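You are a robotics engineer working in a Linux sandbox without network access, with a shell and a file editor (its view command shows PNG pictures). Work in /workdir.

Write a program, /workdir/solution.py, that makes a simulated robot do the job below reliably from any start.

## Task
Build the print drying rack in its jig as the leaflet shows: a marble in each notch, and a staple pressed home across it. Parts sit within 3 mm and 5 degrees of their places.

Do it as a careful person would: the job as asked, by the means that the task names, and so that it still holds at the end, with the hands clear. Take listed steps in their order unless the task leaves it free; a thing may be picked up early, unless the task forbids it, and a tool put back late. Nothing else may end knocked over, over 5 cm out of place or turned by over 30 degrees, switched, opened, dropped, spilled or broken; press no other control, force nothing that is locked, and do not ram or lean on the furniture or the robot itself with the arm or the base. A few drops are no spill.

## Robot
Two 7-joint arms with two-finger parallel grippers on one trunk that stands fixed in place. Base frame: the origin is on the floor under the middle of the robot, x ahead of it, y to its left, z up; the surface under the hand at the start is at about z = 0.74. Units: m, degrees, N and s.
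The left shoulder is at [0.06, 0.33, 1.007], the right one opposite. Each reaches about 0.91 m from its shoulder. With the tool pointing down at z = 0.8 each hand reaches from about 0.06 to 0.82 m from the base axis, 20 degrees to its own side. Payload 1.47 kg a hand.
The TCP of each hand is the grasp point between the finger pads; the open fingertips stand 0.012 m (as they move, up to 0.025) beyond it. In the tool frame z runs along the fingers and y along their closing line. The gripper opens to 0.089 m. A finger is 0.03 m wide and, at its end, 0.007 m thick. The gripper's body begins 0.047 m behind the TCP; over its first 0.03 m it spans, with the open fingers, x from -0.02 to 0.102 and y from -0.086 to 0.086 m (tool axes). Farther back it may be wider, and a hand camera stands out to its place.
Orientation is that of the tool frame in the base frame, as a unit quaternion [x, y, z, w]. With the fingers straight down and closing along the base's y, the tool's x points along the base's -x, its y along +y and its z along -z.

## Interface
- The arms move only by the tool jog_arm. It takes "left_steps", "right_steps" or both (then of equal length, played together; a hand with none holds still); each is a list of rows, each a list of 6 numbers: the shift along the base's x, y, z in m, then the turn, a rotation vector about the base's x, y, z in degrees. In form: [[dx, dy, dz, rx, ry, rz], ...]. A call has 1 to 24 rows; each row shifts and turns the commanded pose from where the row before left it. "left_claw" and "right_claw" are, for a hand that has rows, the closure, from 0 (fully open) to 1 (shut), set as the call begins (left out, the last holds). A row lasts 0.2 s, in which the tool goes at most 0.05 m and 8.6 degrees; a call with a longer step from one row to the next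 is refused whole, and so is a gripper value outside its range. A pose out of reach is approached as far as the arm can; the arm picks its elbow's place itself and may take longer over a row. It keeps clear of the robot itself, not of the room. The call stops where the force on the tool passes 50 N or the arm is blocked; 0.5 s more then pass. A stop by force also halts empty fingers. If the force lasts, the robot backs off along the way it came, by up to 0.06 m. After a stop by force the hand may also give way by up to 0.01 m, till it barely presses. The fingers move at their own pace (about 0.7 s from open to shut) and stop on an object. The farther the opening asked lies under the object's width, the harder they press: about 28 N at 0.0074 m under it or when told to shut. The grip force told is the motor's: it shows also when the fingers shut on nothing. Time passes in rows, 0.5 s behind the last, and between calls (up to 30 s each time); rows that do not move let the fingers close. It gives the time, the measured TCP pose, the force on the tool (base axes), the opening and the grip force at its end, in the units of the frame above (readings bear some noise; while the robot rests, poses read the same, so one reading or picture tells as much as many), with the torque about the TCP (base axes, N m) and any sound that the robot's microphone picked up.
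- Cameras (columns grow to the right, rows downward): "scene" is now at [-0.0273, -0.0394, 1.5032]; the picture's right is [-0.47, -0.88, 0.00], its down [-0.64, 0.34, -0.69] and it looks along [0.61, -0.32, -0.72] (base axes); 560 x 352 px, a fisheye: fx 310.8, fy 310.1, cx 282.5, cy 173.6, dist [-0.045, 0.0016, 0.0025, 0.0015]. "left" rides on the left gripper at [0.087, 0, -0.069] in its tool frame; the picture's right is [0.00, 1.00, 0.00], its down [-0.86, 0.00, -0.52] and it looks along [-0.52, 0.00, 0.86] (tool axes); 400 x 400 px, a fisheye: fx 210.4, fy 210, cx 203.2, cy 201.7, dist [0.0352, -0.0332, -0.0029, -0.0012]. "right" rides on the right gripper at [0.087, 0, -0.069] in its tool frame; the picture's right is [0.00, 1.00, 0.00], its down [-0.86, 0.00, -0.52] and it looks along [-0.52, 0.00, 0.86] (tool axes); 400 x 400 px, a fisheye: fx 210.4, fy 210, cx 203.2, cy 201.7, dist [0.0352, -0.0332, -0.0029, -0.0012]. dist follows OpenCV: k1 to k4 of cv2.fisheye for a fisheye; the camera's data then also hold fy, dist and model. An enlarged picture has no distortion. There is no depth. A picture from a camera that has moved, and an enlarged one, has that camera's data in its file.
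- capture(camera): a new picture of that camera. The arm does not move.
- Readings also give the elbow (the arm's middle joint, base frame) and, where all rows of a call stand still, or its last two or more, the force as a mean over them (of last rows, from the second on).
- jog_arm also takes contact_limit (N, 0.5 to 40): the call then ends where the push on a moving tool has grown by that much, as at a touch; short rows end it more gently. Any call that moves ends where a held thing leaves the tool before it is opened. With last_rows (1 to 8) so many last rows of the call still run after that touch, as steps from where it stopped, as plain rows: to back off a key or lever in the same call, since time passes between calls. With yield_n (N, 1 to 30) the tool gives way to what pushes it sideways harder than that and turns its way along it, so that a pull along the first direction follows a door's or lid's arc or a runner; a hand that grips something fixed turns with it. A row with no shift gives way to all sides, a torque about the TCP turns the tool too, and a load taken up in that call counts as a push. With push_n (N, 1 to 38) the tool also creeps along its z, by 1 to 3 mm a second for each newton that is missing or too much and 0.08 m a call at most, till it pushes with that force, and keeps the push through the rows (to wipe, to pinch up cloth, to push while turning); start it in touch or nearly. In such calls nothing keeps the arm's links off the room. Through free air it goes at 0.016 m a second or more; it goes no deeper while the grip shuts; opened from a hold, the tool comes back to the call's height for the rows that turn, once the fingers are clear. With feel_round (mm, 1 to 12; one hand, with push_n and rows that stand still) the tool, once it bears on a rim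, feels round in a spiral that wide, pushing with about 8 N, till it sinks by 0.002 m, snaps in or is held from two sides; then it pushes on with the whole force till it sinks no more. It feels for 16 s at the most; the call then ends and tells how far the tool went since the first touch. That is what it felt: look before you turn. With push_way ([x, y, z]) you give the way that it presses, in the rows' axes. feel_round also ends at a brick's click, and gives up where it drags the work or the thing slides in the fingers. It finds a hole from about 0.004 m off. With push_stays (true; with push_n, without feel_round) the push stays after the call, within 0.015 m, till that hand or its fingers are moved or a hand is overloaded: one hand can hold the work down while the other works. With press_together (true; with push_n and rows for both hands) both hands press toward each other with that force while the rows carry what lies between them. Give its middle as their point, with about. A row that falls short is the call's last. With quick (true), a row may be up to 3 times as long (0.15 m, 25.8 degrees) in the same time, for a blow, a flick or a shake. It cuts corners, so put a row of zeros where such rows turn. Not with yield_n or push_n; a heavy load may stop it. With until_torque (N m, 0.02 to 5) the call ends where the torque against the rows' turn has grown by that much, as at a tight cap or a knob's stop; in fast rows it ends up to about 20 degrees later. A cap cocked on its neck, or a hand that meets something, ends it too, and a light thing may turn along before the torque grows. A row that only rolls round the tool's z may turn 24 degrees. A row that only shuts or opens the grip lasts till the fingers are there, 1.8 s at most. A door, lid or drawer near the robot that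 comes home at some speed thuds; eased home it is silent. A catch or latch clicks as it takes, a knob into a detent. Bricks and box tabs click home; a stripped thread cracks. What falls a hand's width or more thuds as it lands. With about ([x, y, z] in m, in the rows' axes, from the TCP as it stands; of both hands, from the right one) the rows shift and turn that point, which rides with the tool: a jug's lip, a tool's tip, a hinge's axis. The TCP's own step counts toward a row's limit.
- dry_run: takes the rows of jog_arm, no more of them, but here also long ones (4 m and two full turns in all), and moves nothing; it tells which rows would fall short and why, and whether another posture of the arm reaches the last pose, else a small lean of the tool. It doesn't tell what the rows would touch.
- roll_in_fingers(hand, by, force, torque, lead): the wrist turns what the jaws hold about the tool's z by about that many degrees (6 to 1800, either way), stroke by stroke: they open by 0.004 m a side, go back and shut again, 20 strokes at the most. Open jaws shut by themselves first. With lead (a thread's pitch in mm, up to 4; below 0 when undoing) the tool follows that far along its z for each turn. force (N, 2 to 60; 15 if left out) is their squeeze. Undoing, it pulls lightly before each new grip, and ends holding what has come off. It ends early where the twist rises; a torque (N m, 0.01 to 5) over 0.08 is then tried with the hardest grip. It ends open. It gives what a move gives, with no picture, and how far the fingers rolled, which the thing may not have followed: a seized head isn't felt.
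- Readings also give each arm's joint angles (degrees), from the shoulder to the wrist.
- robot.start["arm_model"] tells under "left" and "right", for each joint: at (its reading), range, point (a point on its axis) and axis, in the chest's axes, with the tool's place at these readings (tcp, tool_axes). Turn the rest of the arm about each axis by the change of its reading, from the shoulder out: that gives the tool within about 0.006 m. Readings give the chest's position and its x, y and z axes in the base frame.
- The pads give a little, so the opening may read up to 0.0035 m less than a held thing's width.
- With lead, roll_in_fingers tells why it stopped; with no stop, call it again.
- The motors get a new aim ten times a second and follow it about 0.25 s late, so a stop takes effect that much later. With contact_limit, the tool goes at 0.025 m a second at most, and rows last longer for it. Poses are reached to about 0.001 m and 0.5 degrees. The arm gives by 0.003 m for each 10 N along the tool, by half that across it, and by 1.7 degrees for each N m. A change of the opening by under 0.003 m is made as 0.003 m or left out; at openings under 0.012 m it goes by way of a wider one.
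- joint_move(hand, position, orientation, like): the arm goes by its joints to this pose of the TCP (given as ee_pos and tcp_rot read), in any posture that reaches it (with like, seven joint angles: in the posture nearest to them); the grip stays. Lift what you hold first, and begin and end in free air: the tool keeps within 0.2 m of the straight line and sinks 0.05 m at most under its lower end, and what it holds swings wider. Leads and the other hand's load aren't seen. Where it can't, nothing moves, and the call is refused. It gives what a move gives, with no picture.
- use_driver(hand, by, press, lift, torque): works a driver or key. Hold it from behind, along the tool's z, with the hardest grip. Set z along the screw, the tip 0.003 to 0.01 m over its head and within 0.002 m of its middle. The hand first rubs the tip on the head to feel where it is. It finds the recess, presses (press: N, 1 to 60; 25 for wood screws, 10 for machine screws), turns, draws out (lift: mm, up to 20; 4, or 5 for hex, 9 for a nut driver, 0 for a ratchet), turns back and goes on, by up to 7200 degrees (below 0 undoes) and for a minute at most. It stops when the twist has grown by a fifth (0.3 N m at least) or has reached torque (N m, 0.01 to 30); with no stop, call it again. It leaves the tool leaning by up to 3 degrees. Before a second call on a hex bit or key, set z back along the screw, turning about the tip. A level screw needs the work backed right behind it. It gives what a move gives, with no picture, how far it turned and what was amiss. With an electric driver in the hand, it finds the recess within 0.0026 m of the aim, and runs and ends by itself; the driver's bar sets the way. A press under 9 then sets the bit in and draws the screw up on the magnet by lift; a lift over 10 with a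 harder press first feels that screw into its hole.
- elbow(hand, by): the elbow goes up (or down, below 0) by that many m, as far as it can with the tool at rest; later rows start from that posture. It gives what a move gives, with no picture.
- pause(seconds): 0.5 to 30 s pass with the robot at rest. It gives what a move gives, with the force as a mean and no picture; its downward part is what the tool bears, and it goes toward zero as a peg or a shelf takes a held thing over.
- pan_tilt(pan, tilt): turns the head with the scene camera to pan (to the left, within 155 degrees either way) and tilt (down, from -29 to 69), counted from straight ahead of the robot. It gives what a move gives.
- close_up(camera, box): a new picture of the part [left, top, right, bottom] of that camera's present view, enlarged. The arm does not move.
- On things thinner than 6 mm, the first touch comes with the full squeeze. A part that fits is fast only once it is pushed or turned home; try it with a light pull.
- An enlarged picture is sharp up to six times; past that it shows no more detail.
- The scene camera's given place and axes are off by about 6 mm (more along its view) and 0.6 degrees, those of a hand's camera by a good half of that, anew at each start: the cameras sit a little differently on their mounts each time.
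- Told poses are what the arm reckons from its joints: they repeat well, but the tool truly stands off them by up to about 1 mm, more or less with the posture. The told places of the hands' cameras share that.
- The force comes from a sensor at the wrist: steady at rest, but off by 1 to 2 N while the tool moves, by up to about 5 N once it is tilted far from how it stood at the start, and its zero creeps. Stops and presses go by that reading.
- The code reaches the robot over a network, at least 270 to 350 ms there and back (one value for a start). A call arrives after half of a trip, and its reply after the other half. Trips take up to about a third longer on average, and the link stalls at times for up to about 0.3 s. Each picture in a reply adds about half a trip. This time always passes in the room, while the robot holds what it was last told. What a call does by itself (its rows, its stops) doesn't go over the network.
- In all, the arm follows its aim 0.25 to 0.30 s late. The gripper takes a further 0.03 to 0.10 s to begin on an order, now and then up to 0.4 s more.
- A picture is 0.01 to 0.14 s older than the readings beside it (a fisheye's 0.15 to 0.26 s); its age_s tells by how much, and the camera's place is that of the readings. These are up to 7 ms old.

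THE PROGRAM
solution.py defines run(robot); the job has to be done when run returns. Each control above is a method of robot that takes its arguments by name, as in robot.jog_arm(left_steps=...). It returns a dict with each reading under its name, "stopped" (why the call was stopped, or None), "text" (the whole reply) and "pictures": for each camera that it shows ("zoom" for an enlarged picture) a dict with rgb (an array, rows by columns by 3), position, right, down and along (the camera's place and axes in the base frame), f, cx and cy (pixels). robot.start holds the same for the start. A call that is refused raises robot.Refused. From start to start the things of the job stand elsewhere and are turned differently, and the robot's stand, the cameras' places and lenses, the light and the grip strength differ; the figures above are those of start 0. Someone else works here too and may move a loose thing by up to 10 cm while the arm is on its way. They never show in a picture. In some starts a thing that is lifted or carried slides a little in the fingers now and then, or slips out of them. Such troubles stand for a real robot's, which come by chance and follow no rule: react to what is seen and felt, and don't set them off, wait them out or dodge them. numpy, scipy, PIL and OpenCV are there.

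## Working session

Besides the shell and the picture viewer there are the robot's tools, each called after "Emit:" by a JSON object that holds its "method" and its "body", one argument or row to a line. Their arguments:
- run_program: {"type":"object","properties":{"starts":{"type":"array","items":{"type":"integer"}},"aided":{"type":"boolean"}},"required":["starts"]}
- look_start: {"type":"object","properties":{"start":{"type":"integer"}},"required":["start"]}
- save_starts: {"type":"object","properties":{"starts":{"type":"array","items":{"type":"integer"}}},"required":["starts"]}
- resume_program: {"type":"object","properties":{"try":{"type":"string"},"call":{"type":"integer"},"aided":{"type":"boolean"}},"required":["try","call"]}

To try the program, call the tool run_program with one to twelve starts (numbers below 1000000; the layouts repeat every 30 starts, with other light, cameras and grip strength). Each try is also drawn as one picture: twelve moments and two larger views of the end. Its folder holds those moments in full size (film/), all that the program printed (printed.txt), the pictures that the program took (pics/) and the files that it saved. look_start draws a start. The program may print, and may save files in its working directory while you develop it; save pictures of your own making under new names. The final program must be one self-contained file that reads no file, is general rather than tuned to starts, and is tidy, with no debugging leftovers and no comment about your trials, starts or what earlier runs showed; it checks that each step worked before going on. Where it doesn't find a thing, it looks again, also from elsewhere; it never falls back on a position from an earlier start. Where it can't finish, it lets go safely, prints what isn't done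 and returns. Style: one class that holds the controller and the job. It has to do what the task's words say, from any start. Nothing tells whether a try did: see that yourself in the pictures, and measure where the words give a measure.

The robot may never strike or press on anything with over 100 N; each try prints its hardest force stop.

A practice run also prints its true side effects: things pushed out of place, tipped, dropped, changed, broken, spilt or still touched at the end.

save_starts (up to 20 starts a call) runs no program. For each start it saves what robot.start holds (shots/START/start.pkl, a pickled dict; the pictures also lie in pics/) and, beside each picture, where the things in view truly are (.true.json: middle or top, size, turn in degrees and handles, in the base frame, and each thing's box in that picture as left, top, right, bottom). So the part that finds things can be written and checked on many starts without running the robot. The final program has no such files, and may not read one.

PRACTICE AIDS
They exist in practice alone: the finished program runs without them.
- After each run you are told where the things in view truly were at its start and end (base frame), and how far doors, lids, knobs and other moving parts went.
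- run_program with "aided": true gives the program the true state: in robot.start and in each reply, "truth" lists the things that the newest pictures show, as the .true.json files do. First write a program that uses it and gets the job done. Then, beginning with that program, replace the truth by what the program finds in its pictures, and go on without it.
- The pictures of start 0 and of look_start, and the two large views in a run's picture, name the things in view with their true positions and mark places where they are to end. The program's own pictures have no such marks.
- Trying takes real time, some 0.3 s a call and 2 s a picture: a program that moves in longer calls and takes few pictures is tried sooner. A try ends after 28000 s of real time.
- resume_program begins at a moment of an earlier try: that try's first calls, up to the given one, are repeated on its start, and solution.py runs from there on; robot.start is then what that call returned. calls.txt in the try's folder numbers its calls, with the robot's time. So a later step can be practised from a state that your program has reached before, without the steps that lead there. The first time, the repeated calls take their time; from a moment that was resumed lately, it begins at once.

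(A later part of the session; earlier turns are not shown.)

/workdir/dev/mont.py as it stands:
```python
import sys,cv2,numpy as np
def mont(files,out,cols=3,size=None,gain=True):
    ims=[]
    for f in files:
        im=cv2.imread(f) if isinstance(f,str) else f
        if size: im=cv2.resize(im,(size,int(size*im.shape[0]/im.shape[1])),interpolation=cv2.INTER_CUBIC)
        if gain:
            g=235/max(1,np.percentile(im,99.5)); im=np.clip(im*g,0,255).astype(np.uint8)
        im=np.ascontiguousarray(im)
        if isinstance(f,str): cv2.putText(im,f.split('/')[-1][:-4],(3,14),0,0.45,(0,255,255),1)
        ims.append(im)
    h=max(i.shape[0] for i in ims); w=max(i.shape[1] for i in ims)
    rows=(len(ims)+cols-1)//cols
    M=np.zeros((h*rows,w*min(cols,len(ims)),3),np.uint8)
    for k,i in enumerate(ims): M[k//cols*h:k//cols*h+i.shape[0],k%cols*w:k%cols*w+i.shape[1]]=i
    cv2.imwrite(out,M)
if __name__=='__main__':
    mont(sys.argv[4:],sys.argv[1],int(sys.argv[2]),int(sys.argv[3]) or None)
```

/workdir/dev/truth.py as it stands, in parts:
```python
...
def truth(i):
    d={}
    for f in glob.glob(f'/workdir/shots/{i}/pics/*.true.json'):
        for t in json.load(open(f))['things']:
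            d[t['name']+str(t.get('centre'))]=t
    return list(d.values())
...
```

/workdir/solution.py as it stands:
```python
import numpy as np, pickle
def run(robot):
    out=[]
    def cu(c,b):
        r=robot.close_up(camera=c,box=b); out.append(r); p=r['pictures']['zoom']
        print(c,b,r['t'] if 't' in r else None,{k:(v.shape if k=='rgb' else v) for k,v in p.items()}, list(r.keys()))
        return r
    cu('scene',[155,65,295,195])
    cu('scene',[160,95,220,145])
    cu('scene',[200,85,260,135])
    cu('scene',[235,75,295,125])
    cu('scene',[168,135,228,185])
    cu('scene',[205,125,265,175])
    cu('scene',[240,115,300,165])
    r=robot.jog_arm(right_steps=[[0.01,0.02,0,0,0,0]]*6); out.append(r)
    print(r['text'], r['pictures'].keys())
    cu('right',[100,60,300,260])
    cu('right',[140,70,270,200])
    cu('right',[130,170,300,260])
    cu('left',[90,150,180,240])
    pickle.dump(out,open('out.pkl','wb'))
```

View /workdir/dev/a.png

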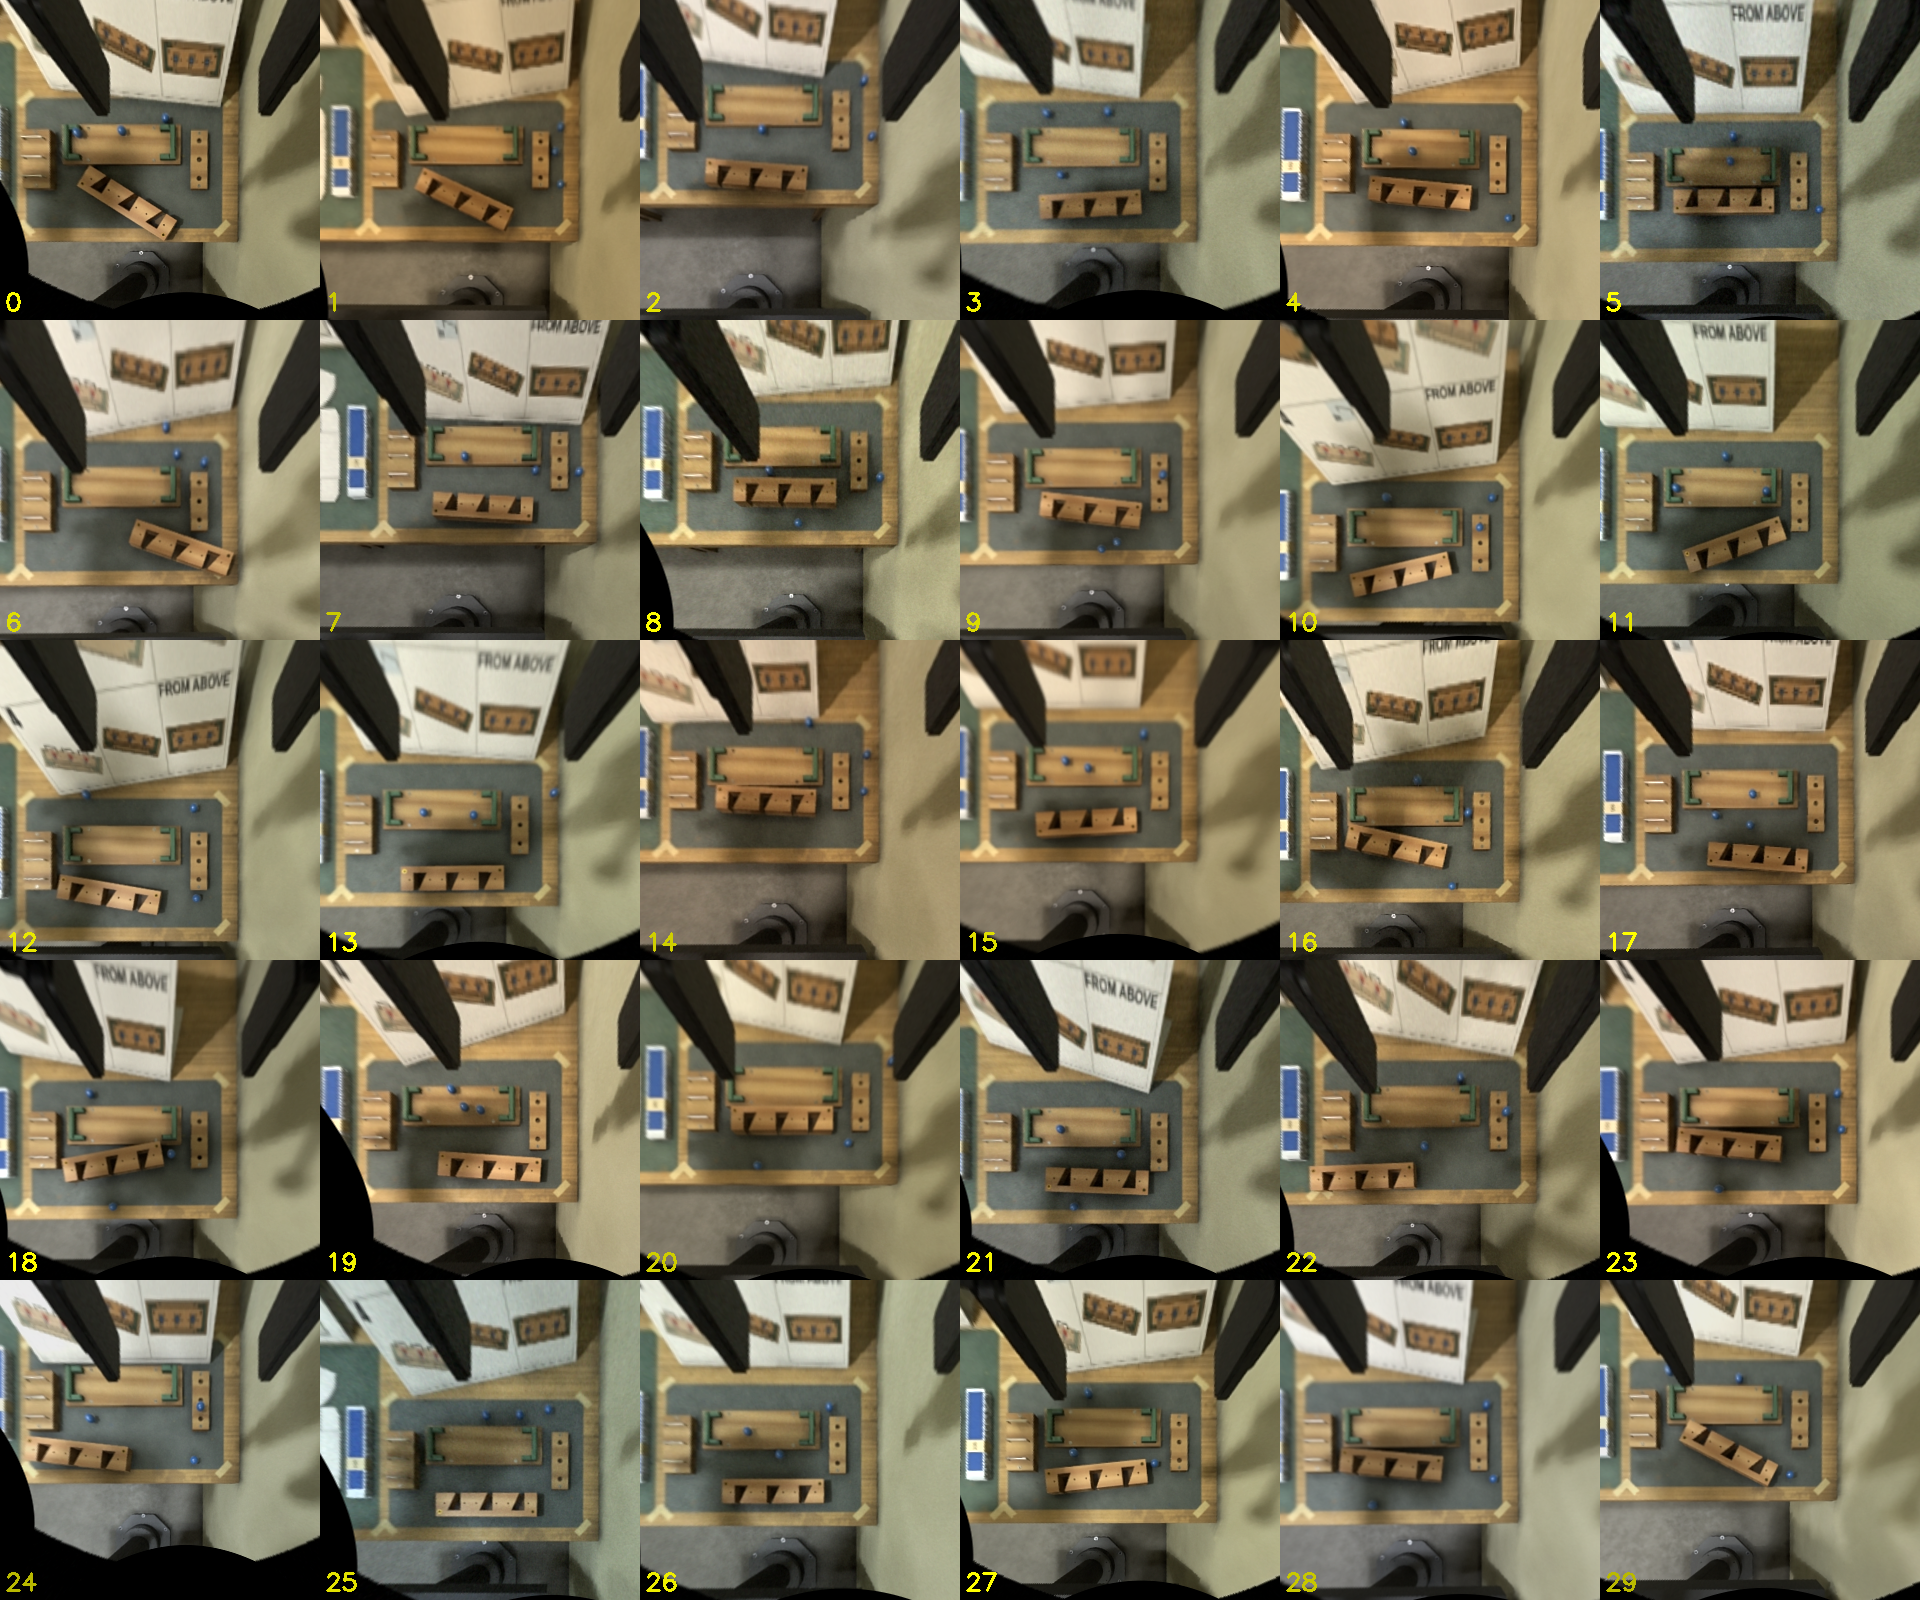

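```bash
cd /workdir; cat > dev/base.py <<'E'
import numpy as np, pickle, math
from scipy.spatial.transform import Rotation as Rot
np.set_printoptions(precision=4,suppress=True,linewidth=200)
DOWN=np.diag([-1.,1,-1])
def Rz(d): return Rot.from_euler('z',d,degrees=True).as_matrix()
def Ry(d): return Rot.from_euler('y',d,degrees=True).as_matrix()
def Rx(d): return Rot.from_euler('x',d,degrees=True).as_matrix()
def proj(p,X):
    d=np.asarray(X)-p['position']; x=d@p['right'];y=d@p['down'];z=d@p['along']
    if 'dist' not in p: return np.stack([p['cx']+p['f']*x/z,p['cy']+p['f']*y/z],-1)
    r=np.hypot(x,y)+1e-12; th=np.arctan2(r,z); k=p['dist']; td=th*(1+k[0]*th**2+k[1]*th**4+k[2]*th**6+k[3]*th**8)
    return np.stack([p['cx']+p['f']*td*x/r,p['cy']+p['fy']*td*y/r],-1)
class B:
    def __init__(s,robot,yaw=None):
        s.r=robot; s.s=dict(robot.start); s.log=[]; s.cams={'right':dict(f=210.4,fy=210.,cx=203.2,cy=201.7,dist=[0.0352,-0.0332,-0.0029,-0.0012])}
        s.cams['left']=s.cams['right']
        s.yaw={'right':0. if yaw is None else yaw,'left':0.}
    def pos(s,h='right'): return np.array(s.s[h+'_ee_pos'])
    def rot(s,h='right'): return Rot.from_quat(s.s[h+'_tcp_rot']).as_matrix()
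    def jog(s,rows,h='right',claw=None,**k):
        a={h+'_steps':[[float(v) for v in r] for r in rows]}
        if claw is not None: a[h+'_claw']=float(claw)
        r=s.r.jog_arm(**a,**k); s.s.update(r); s.last=r
        s.show(r,h); return r
    def show(s,r,h='right'):
        extra=[l for l in r['text'].split('\n') if not l.startswith(('left_','right_','chest','head','t:'))]
        print('t',r['t'],r[h+'_ee_pos'],r[h+'_tcp_rot'],'F',r[h+'_wrist_force'],r[h+'_wrist_torque'],'w',r[h+'_width'],r[h+'_grip_force'],'q',r[h+'_joint angles'],r['stopped'],extra)
    def goto(s,p,yaw=None,lean=(0,0,0),h='right',claw=None,v=0.04,still=1,**k):
        if yaw is None: yaw=s.yaw[h]
        p0=s.pos(h); R0=s.rot(h); y0=s.yaw[h]
        l0=Rot.from_matrix(R0@(Rz(y0)@DOWN).T).as_rotvec(degrees=True); l1=np.array(lean,float)
        p=np.array(p,float)
        n=max(1,math.ceil(np.linalg.norm(p-p0)/v),math.ceil((abs(yaw-y0)+np.linalg.norm(l1-l0))/8))
        Rs=[Rot.from_rotvec(l0+(l1-l0)*i/n,degrees=True).as_matrix()@Rz(y0+(yaw-y0)*i/n)@DOWN for i in range(n+1)]
        rows=[list((p-p0)/n)+list(Rot.from_matrix(Rs[i+1]@Rs[i].T).as_rotvec(degrees=True)) for i in range(n)]+[[0]*6]*still
        print('goto',h,p,yaw,lean)
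        for i in range(0,len(rows),24):
            r=s.jog(rows[i:i+24],h,claw,**k)
            if r['stopped']: break
        s.yaw[h]=yaw
        return r
    def grip(s,w,h='right',n=4): return s.jog([[0]*6]*n,h,claw=np.clip(1-w/0.089,0,1))
    def cam(s,h):
        R=s.rot(h); c=dict(s.cams[h]); c.update(position=s.pos(h)+R@[0.0875,0,-0.069],right=R[:,1],down=R@[-.856,0,-.517],along=R@[-.517,0,.856]); return c
    def keep(s,r,c,name):
        p=r['pictures'].get('zoom') or r['pictures'][c]
        s.log.append(dict(name=name,cam=c,pic=p,state={k:v for k,v in s.s.items() if k not in('pictures','text','truth')},truth=r.get('truth')))
        print('pic',len(s.log)-1,name,c,p['position'],p['f'])
        s.truth=r.get('truth')
        return p
    def cap(s,c='right',name=''):
        p=s.keep(s.r.capture(camera=c),c,name)
        if c=='scene': s.scene=p
        return p
    def box(s,b,c='right',name=''): return s.keep(s.r.close_up(camera=c,box=[int(v) for v in b]),c,name)
    def zoom(s,X,rad,c='right',name=''):
        cam=s.scene if c=='scene' else s.cam(c)
        u=proj(cam,X); r=cam['f']*rad/np.linalg.norm(np.array(X)-cam['position'])
        W,H=(560,352) if c=='scene' else (400,400)
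        return s.box([max(0,u[0]-r),max(0,u[1]-r),min(W,u[0]+r),min(H,u[1]+r)],c,name)
    def things(s,w):
        T=s.truth if isinstance(s.truth,list) else s.truth['things']
        return [t for t in T if w in t['name']]
    def save(s): pickle.dump(s.log,open('out.pkl','wb'))
def run(robot):
    b=B(robot,globals().get('YAW0'))
    try: main(b)
    finally: b.save()
E
cat > dev/e1.py <<'E'
def main(b):
    b.goto([0.40,0.25,1.05],h='left')
    J=np.array([0.58,-0.2,0.749]); RL=np.array([0.44,-0.233,0.766]); S=np.array([0.545,-0.005,0.76]); D=np.array([0.55,-0.395,0.755])
    b.goto([0.5,-0.22,0.95],90); b.cap(); b.zoom(J,0.16,name='jig'); b.zoom(RL,0.14,name='rail')
    print(b.truth)
    for dy in (-0.07,0,0.07):
        b.goto([0.44,-0.233+dy+0.075,0.83],90); b.zoom(RL+[0,dy,0],0.05,name='notch')
    b.zoom(RL+[0,0.09,0],0.04,name='railend')
    for dy in (-0.12,0.12):
        b.goto([0.58,-0.2+dy+0.06,0.83],90); b.zoom(J+[0,dy,0],0.05,name='jigend')
    b.goto([0.58,-0.11,0.81],90); b.zoom(J+[0,0.12,0],0.05,name='jigend obl')
    b.goto([0.545,0.06,0.85],90); b.zoom(S,0.08,name='staples'); b.zoom(S,0.03,name='staple')
    b.goto([0.545,-0.005,0.82],90); b.zoom(S,0.03,name='staple'); b.cap()
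    b.goto([0.55,-0.33,0.85],90); b.zoom(D,0.08,name='dimples'); b.zoom(D,0.03,name='dimple')
    b.goto([0.58,-0.27,0.83],90); b.cap(name='open'); b.box([100,200,310,340],name='open')
    b.box([95,215,165,285],name='open'); b.box([255,215,325,285],name='open')
    for w in (0.056,0.03,0.02,0.008,0):
        b.grip(w); b.cap(name='w'); b.box([160,210,250,300],name='w')
    b.goto([0.5,-0.233,0.85],0,claw=0); b.zoom(RL,0.05,name='notch0'); b.zoom(RL,0.13,name='rail0')
    b.goto([0.46,-0.233,0.83],0); b.zoom(RL,0.04,name='notch0')
    b.goto([0.42,-0.233,0.83],180); b.zoom(RL,0.04,name='notch180'); b.zoom(RL,0.13,name='rail180')
    b.goto([0.44,-0.26,0.85],270); b.zoom(RL,0.04,name='notch270'); b.zoom(RL,0.13,name='rail270'); b.cap()
    b.goto([0.5,-0.35,0.95],270); b.cap(); b.cap('scene')
E
cat dev/base.py dev/e1.py > solution.py
```

```text
(no output)
```

Emit:
{"method": "run_program", "body": {
  "starts": [3],
  "aided": true
}}

```text
start 3: the program ran to its end; ended at 74 s after 62 calls; force stops 0; side effects: none; picture: runs/004_start3/film.png
truly, at the start (base frame, m): notched rail middle [0.44, -0.233, 0.753], turned -87.0 degrees; blue marble middle [0.668, -0.122, 0.75], turned -127.0 degrees; blue marble middle [0.515, -0.157, 0.75], turned 145.0 degrees; blue marble middle [0.671, -0.273, 0.75], turned 39.0 degrees; wire staple middle [0.5, -0.005, 0.757], turned -90.0 degrees; wire staple middle [0.545, -0.005, 0.757], turned -90.0 degrees; wire staple middle [0.59, -0.005, 0.757], turned -90.0 degrees; white sample box right front ear middle [0.478, 0.187, 0.741], turned to -0.0 degrees (shut 90.0, open 0.0); blue bundle middle [0.565, 0.105, 0.748], turned 0.0 degrees; white sample box right side middle [0.565, 0.187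, 0.741], turned to 0.0 degrees (shut 90.0, open 0.0)
truly, at the end (base frame, m): notched rail middle [0.44, -0.233, 0.753], turned -87.0 degrees; blue marble middle [0.668, -0.122, 0.75], turned -127.0 degrees; blue marble middle [0.515, -0.157, 0.75], turned 145.0 degrees; blue marble middle [0.671, -0.273, 0.75], turned 39.0 degrees; white sample box inner wall middle [0.418, 0.34, 0.741], turned to -0.0 degrees (shut 90.0, open 0.0); white sample box right front ear middle [0.478, 0.187, 0.741], turned to -0.0 degrees (shut 90.0, open 0.0); white sample box wall top middle [0.447, 0.34, 0.741], turned to -0.0 degrees (shut 90.0, open 0.0); white sample box front wall middle [0.477, 0.34, 0.741], turned to -0.0 degrees (shut 90.0, open 0.0); white sample box right side middle [0.565, 0.187, 0.741], turned to 0.0 degrees (shut 90.0, open 0.0); white sample box middle [0.565, 0.34, 0.741], turned -90.0 degrees; blue bundle middle [0.565, 0.105, 0.748], turned 0.0 degrees; white sample box left front ear middle [0.478, 0.493, 0.741], turned to -0.0 degrees (shut 90.0, open 0.0); drying rack leaflet middle [0.836, -0.156, 0.873], turned -99.0 degrees; white sample box right back ear middle [0.653, 0.187, 0.741], turned to 0.0 degrees (shut 90.0, open 0.0); white sample box back wall middle [0.654, 0.34, 0.741], turned to -0.0 degrees (shut 90.0, open 0.0); white sample box left side middle [0.565, 0.493, 0.741], turned to 0.0 degrees (shut 90.0, open 0.0)
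truly, parts that move: white sample box right front ear turns from 90 (shut) to 0 (open) degrees: -0 at the start, -0 to -0 on the way, -0 at the end; white sample box right side turns from 90 (shut) to 0 (open) degrees: 0 at the start, 0 to 0 on the way, 0 at the end; white sample box inner wall turns from 90 (shut) to 0 (open) degrees: -0 at the start, -0 to -0 on the way, -0 at the end; white sample box wall top turns from 90 (shut) to 0 (open) degrees: -0 at the start, -0 to -0 on the way, -0 at the end; white sample box front wall turns from 90 (shut) to 0 (open) degrees: -0 at the start, -0 to -0 on the way, -0 at the end; white sample box left front ear turns from 90 (shut) to 0 (open) degrees: -0 at the start, -0 to -0 on the way, -0 at the end; white sample box right back ear turns from 90 (shut) to 0 (open) degrees: 0 at the start, 0 to 0 on the way, 0 at the end; white sample box back wall turns from 90 (shut) to 0 (open) degrees: -0 at the start, -0 to -0 on the way, -0 at the end
orearm leant on something, up to 10 N', 'hardest press of base, trunk or arm so far: 37 N', 'stops so far: 3']
pic 28 w right [ 0.5664 -0.3355  0.9028] 210.4
pic 29 w right [ 0.5664 -0.3355  0.9028] 848.5
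goto right [ 0.5   -0.233  0.85 ] 0 (0, 0, 0)
t 55.8 [0.5004, -0.2329, 0.85] [-0.001, 1.0, -0.002, 0.002] F [0.2, 0.2, 0.0] [-0.03, 0.02, 0.01] w 0.0888 0.0 q [81.6, 18.0, -70.7, 129.7, 23.5, 46.5, 175.1] None ["right joints allow a turn about the tool's z of: [20.0, -360.0]", 'the right forearm leant on something, up to 6 N', 'hardest press of base, trunk or arm so far: 37 N', 'stops so far: 3']
pic 30 notch0 right [ 0.4129 -0.2325  0.919 ] 489.5
pic 31 rail0 right [ 0.4129 -0.2326  0.919 ] 93.3
goto right [ 0.46  -0.233  0.83 ] 0 (0, 0, 0)
t 58.4 [0.4596, -0.2327, 0.8299] [0.0, 1.0, 0.003, 0.001] F [0.1, 0.0, 0.0] [0.0, 0.01, 0.0] w 0.0888 0.0 q [96.2, 15.9, -82.2, 139.1, 24.8, 41.2, 175.1] None ["right joints allow a turn about the tool's z of: [20.0, -360.0]", 'hardest press of base, trunk or arm so far: 37 N', 'stops so far: 3']
pic 32 notch0 right [ 0.372  -0.2331  0.8988] 701.7
goto right [ 0.42  -0.233  0.83 ] 180 (0, 0, 0)
t 64.8 [0.4206, -0.233, 0.8305] [1.0, 0.0, 0.002, -0.002] F [0.0, -0.1, 0.0] [0.03, -0.01, 0.0] w 0.0888 0.0 q [135.4, 9.4, -119.5, 147.4, 13.6, 37.8, 4.8] None ["right joints allow a turn about the tool's z of: [200.0, -180.0]", 'hardest press of base, trunk or arm so far: 37 N', 'stops so far: 3']
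pic 33 notch180 right [ 0.5081 -0.2334  0.8999] 707.1
pic 34 rail180 right [ 0.5081 -0.2335  0.8999] 93.3
goto right [ 0.44 -0.26  0.85] 270 (0, 0, 0)
t 69.5 [0.4399, -0.2598, 0.8497] [0.707, 0.707, 0.001, 0.001] F [0.3, 0.1, 0.4] [-0.01, 0.03, 0.01] w 0.0888 0.0 q [143.0, 7.5, -132.3, 143.9, 8.4, 41.2, -85.9] None ["right joints allow a turn about the tool's z of: [300.0, -90.0]", 'hardest press of base, trunk or arm so far: 37 N', 'stops so far: 3']
pic 35 notch270 right [ 0.4397 -0.1723  0.9185] 758.3
pic 36 rail270 right [ 0.4398 -0.1723  0.9186] 93.3
pic 37  right [ 0.4398 -0.1723  0.9186] 210.4
goto right [ 0.5  -0.35  0.95] 270 (0, 0, 0)
t 73.2 [0.5, -0.3499, 0.9501] [0.707, 0.707, -0.002, 0.002] F [0.1, 0.0, -0.2] [0.01, 0.0, -0.01] w 0.0888 0.1 q [137.1, 5.8, -140.6, 124.8, 3.9, 59.7, -95.6] None ["right joints allow a turn about the tool's z of: [310.0, -80.0]", 'hardest press of base, trunk or arm so far: 37 N', 'stops so far: 3']
pic 38  right [ 0.4999 -0.2616  1.0185] 210.4
pic 39  scene [-0.0242 -0.0172  1.4961] 310.8
```

```bash
cd /workdir/runs/004_start3; grep -v "^\[{" printed.txt | sed 's/right joints allow a turn about the tool.s z of//' | cut -c1-330 | head -95
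```

```text
goto left [0.4  0.25 1.05] 0.0 (0, 0, 0)
t 2.1 [0.4004, 0.2503, 1.0496] [0.0, 1.0, -0.001, 0.0] F [0.2, -0.1, -0.1] [0.01, 0.05, 0.0] w 0.0888 0.0 q [28.9, -26.1, -12.7, 127.7, -5.6, 77.9, -161.3] None ["left joints allow a turn about the tool's z of: [80.0, -360.0]"]
goto right [ 0.5  -0.22  0.95] 90 (0, 0, 0)
t 5.7 [0.501, -0.2198, 0.9499] [-0.707, 0.707, -0.001, -0.001] F [0.2, -0.3, 0.1] [0.03, 0.01, 0.0] w 0.0888 0.1 q [-49.0, -3.9, 62.0, 121.9, 3.8, 60.0, 101.1] None [": [110.0, -270.0]"]
pic 0  right [ 0.501  -0.3071  1.0193] 210.4
pic 1 jig right [ 0.5009 -0.3072  1.0194] 236.0
pic 2 rail right [ 0.5009 -0.3072  1.0193] 234.3
goto right [ 0.44  -0.228  0.83 ] 90 (0, 0, 0)
t 9.2 [0.4391, -0.2279, 0.8301] [0.707, -0.707, -0.002, -0.002] F [0.0, 0.1, -0.2] [0.0, 0.0, 0.01] w 0.0888 0.1 q [-46.7, -2.5, 61.8, 143.6, 4.2, 37.6, 101.8] None [": [110.0, -270.0]"]
pic 3 notch right [ 0.4392 -0.3161  0.8983] 365.1
goto right [ 0.44  -0.158  0.83 ] 90 (0, 0, 0)
t 11.3 [0.4411, -0.1579, 0.8298] [-0.706, 0.708, 0.001, -0.002] F [-0.2, 0.0, -0.3] [0.0, -0.04, 0.0] w 0.0888 0.0 q [-43.0, 8.5, 67.1, 138.0, -12.3, 39.5, 123.6] None [": [50.0, -340.0]"]
pic 4 notch right [ 0.441  -0.2456  0.8986] 366.1
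goto right [ 0.44  -0.088  0.83 ] 90 (0, 0, 0)
t 13.3 [0.4397, -0.0876, 0.8295] [0.708, -0.706, 0.003, -0.001] F [-0.1, -0.2, -0.2] [0.03, -0.02, 0.0] w 0.0888 0.0 q [-26.7, 16.9, 60.1, 130.9, -22.3, 42.6, 138.8] None [": [40.0, -340.0]"]
pic 5 notch right [ 0.4395 -0.1754  0.8987] 366.7
pic 6 railend right [ 0.4395 -0.1754  0.8987] 577.5
goto right [ 0.58 -0.26  0.83] 90 (0, 0, 0)
t 17.2 [0.5263, -0.1932, 0.8318] [0.711, -0.703, 0.004, -0.001] F [0.1, 0.1, 0.1] [-0.01, 0.02, 0.0] w 0.0888 0.0 q [-32.2, 21.4, 50.6, 123.0, -23.7, 45.2, 122.8] stopped in row 6 (right hand): the arm was blocked (forearm on something outside); the commanded pose is now the measured one [": [60.0, -320.0]", 'the right forearm l
pic 7 jigend right [ 0.5269 -0.2803  0.901 ] 191.7
goto right [ 0.58 -0.02  0.83] 90 (0, 0, 0)
t 19.9 [0.5796, -0.0202, 0.8296] [0.708, -0.706, 0.0, 0.001] F [0.0, -0.2, 0.0] [0.03, -0.01, 0.0] w 0.0888 0.0 q [-1.7, 42.6, 42.2, 91.0, -32.0, 59.1, 139.7] None [": [50.0, -330.0]", 'hardest press of base, trunk or arm so far: 37 N', 'stops so far: 1']
pic 8 jigend right [ 0.5797 -0.1076  0.8986] 484.4
goto right [ 0.58 -0.11  0.81] 90 (0, 0, 0)
t 22.2 [0.5801, -0.11, 0.8099] [-0.706, 0.708, 0.001, 0.003] F [-0.4, -0.4, 0.2] [0.06, -0.05, 0.01] w 0.0888 0.1 q [-14.0, 37.3, 42.8, 103.7, -31.5, 51.4, 133.3] None [": [100.0, -330.0]", 'hardest press of base, trunk or arm so far: 37 N', 'stops so far: 1']
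pic 9 jigend obl right [ 0.5797 -0.1976  0.8786] 634.5
goto right [0.545 0.06  0.85 ] 90 (0, 0, 0)
t 24.9 [0.5447, 0.0602, 0.8505] [-0.707, 0.707, -0.001, -0.001] F [-0.3, -0.3, 0.0] [0.05, -0.06, 0.0] w 0.0888 0.0 q [8.4, 44.0, 42.0, 84.5, -31.3, 63.7, 146.5] None [": [40.0, -330.0]", 'hardest press of base, trunk or arm so far: 37 N', 'stops so far: 1']
pic 10 staples right [ 0.5445 -0.0274  0.9194] 245.4
pic 11 staple right [ 0.5445 -0.0273  0.9194] 884.3
goto right [ 0.545 -0.005  0.82 ] 90 (0, 0, 0)
t 27.5 [0.5449, -0.0051, 0.8198] [-0.707, 0.707, 0.0, 0.0] F [-0.3, 0.1, -0.2] [-0.01, -0.05, 0.0] w 0.0888 0.1 q [-1.5, 40.0, 43.2, 97.7, -32.3, 55.4, 143.9] None [": [80.0, -330.0]", 'hardest press of base, trunk or arm so far: 37 N', 'stops so far: 1']
pic 12 staple right [ 0.5451 -0.0923  0.8887] 1007.9
pic 13  right [ 0.5452 -0.0924  0.8887] 210.4
goto right [ 0.55 -0.33  0.85] 90 (0, 0, 0)
t 31.7 [0.5492, -0.2149, 0.8395] [0.71, -0.705, 0.0, -0.001] F [-0.1, -0.1, -0.1] [0.01, -0.03, 0.0] w 0.0888 0.0 q [-28.6, 21.5, 44.1, 118.9, -20.3, 47.1, 117.2] stopped in row 8 (right hand): the arm was blocked; the commanded pose is now the measured one [": [60.0, -320.0]", 'the right forearm leant on something, up to 42 N',
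pic 14 dimples right [ 0.5498 -0.3027  0.9082] 259.8
pic 15 dimple right [ 0.5497 -0.3027  0.9082] 783.0
goto right [ 0.58 -0.27  0.83] 90 (0, 0, 0)
t 34.2 [0.566, -0.2471, 0.8334] [0.709, -0.705, 0.0, 0.001] F [-0.1, -0.4, 0.2] [0.05, -0.02, 0.0] w 0.0888 0.1 q [-29.7, 23.7, 41.6, 116.5, -21.5, 47.4, 114.0] stopped in row 3 (right hand): the arm was blocked (forearm on something outside); the commanded pose is now the measured one [": [70.0, -320.0]", 'the right forearm lea
pic 16 open right [ 0.5667 -0.3345  0.9027] 210.4
pic 17 open right [ 0.5667 -0.3345  0.9027] 309.0
pic 18 open right [ 0.5667 -0.3345  0.9027] 973.2
pic 19 open right [ 0.5667 -0.3345  0.9027] 914.3
t 38.8 [0.5672, -0.2481, 0.8339] [0.71, -0.705, 0.002, 0.001] F [-0.2, -0.1, -0.1] [0.02, -0.03, -0.01] w 0.056 0.0 q [-29.6, 23.8, 41.5, 116.3, -21.6, 47.5, 114.0] None [": [70.0, -320.0]", 'the right forearm leant on something, up to 14 N', 'hardest press of base, trunk or arm so far: 37 N', 'stops so far: 3']
pic 20 w right [ 0.5674 -0.3354  0.9035] 210.4
pic 21 w right [ 0.5674 -0.3354  0.9035] 848.5
t 41.8 [0.5661, -0.2477, 0.8337] [0.71, -0.704, 0.002, 0.002] F [-0.2, 0.1, 0.0] [0.0, -0.05, -0.01] w 0.03 0.0 q [-29.6, 23.7, 41.6, 116.5, -21.6, 47.4, 114.0] None [": [70.0, -320.0]", 'the right forearm leant on something, up to 16 N', 'hardest press of base, trunk or arm so far: 37 N', 'stops so far: 3']
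pic 22 w right [ 0.5667 -0.335   0.903 ] 210.4
pic 23 w right [ 0.5667 -0.335   0.903 ] 848.5
t 44.9 [0.5662, -0.2481, 0.8337] [0.71, -0.704, 0.003, 0.002] F [-0.3, 0.0, 0.0] [0.01, -0.05, 0.0] w 0.02 0.1 q [-29.6, 23.7, 41.5, 116.5, -21.7, 47.5, 114.0] None [": [70.0, -320.0]", 'the right forearm leant on something, up to 9 N', 'hardest press of base, trunk or arm so far: 37 N', 'stops so far: 3']
pic 24 w right [ 0.5668 -0.3354  0.903 ] 210.4
pic 25 w right [ 0.5668 -0.3354  0.903 ] 848.5
t 47.9 [0.5662, -0.2477, 0.8335] [0.708, -0.706, 0.001, 0.001] F [-0.2, -0.3, 0.1] [0.04, -0.03, -0.01] w 0.008 0.1 q [-29.6, 23.7, 41.5, 116.5, -21.5, 47.3, 114.2] None [": [70.0, -320.0]", 'the right forearm leant on something, up to 17 N', 'hardest press of base, trunk or arm so far: 37 N', 'stops so far: 3']
pic 26 w right [ 0.5662 -0.3351  0.9026] 210.4
pic 27 w right [ 0.5662 -0.3351  0.9026] 848.5
t 50.9 [0.5664, -0.2481, 0.8335] [0.708, -0.706, 0.002, 0.002] F [-0.1, -0.2, 0.2] [0.04, -0.03, -0.01] w 0.0 22.4 q [-29.6, 23.7, 41.4, 116.5, -21.6, 47.4, 114.1] None [": [70.0, -320.0]", 'the right forearm leant on something, up to 10 N', 'hardest press of base, trunk or arm so far: 37 N', 'stops so far: 3']
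pic 28 w right [ 0.5664 -0.3355  0.9028] 210.4
pic 29 w right [ 0.5664 -0.3355  0.9028] 848.5
goto right [ 0.5   -0.233  0.85 ] 0 (0, 0, 0)
t 55.8 [0.5004, -0.2329, 0.85] [-0.001, 1.0, -0.002, 0.002] F [0.2, 0.2, 0.0] [-0.03, 0.02, 0.01] w 0.0888 0.0 q [81.6, 18.0, -70.7, 129.7, 23.5, 46.5, 175.1] None [": [20.0, -360.0]", 'the right forearm leant on something, up to 6 N', 'hardest press of base, trunk or arm so far: 37 N', 'stops so far: 3']
pic 30 notch0 right [ 0.4129 -0.2325  0.919 ] 489.5
pic 31 rail0 right [ 0.4129 -0.2326  0.919 ] 93.3
goto right [ 0.46  -0.233  0.83 ] 0 (0, 0, 0)
t 58.4 [0.4596, -0.2327, 0.8299] [0.0, 1.0, 0.003, 0.001] F [0.1, 0.0, 0.0] [0.0, 0.01, 0.0] w 0.0888 0.0 q [96.2, 15.9, -82.2, 139.1, 24.8, 41.2, 175.1] None [": [20.0, -360.0]", 'hardest press of base, trunk or arm so far: 37 N', 'stops so far: 3']
pic 32 notch0 right [ 0.372  -0.2331  0.8988] 701.7
goto right [ 0.42  -0.233  0.83 ] 180 (0, 0, 0)
t 64.8 [0.4206, -0.233, 0.8305] [1.0, 0.0, 0.002, -0.002] F [0.0, -0.1, 0.0] [0.03, -0.01, 0.0] w 0.0888 0.0 q [135.4, 9.4, -119.5, 147.4, 13.6, 37.8, 4.8] None [": [200.0, -180.0]", 'hardest press of base, trunk or arm so far: 37 N', 'stops so far: 3']
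pic 33 notch180 right [ 0.5081 -0.2334  0.8999] 707.1
pic 34 rail180 right [ 0.5081 -0.2335  0.8999] 93.3
goto right [ 0.44 -0.26  0.85] 270 (0, 0, 0)
t 69.5 [0.4399, -0.2598, 0.8497] [0.707, 0.707, 0.001, 0.001] F [0.3, 0.1, 0.4] [-0.01, 0.03, 0.01] w 0.0888 0.0 q [143.0, 7.5, -132.3, 143.9, 8.4, 41.2, -85.9] None [": [300.0, -90.0]", 'hardest press of base, trunk or arm so far: 37 N', 'stops so far: 3']
pic 35 notch270 right [ 0.4397 -0.1723  0.9185] 758.3
pic 36 rail270 right [ 0.4398 -0.1723  0.9186] 93.3
pic 37  right [ 0.4398 -0.1723  0.9186] 210.4
goto right [ 0.5  -0.35  0.95] 270 (0, 0, 0)
t 73.2 [0.5, -0.3499, 0.9501] [0.707, 0.707, -0.002, 0.002] F [0.1, 0.0, -0.2] [0.01, 0.0, -0.01] w 0.0888 0.1 q [137.1, 5.8, -140.6, 124.8, 3.9, 59.7, -95.6] None [": [310.0, -80.0]", 'hardest press of base, trunk or arm so far: 37 N', 'stops so far: 3']
pic 38  right [ 0.4999 -0.2616  1.0185] 210.4
pic 39  scene [-0.0242 -0.0172  1.4961] 310.8
```

View /workdir/runs/004_start3/film.png

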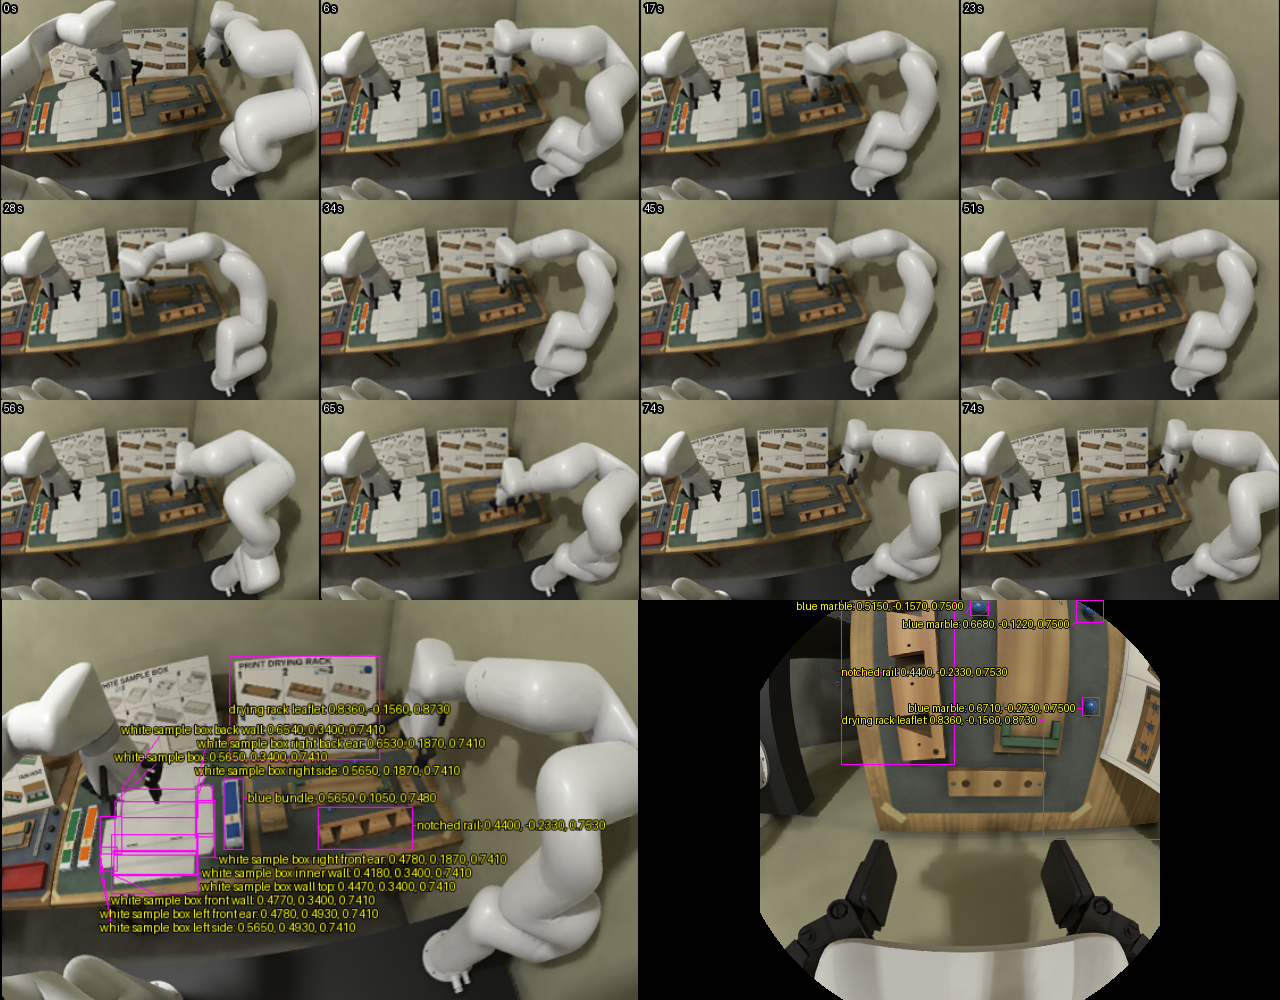

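```bash
cd /workdir/dev; cat > show.py <<'E'
import sys,pickle,cv2,numpy as np,glob
from mont import mont
def load(run): return pickle.load(open(glob.glob(f'/workdir/runs/{int(run):03d}_*/out.pkl')[0],'rb'))
if __name__=='__main__':
    L=load(sys.argv[1]); ims=[]
    for i in sys.argv[5:]:
        e=L[int(i)]; im=e['pic']['rgb'][...,::-1].copy(); g=235/np.percentile(im,99.5); im=np.clip(255*(im*g/255)**0.8,0,255).astype('u1')
        cv2.putText(im,f"{i} {e['name']}",(3,14),0,0.45,(0,255,255),1); ims.append(im)
    mont(ims,sys.argv[2],int(sys.argv[3]),int(sys.argv[4]) or None,gain=False)
E
python3 show.py 4 a.png 4 480 3 4 6 8 9 10 11 12 30 32 33 35;  python3 show.py 4 b.png 4 400 16 18 19 21 23 25 27 29 
```

```text
(no output)
```

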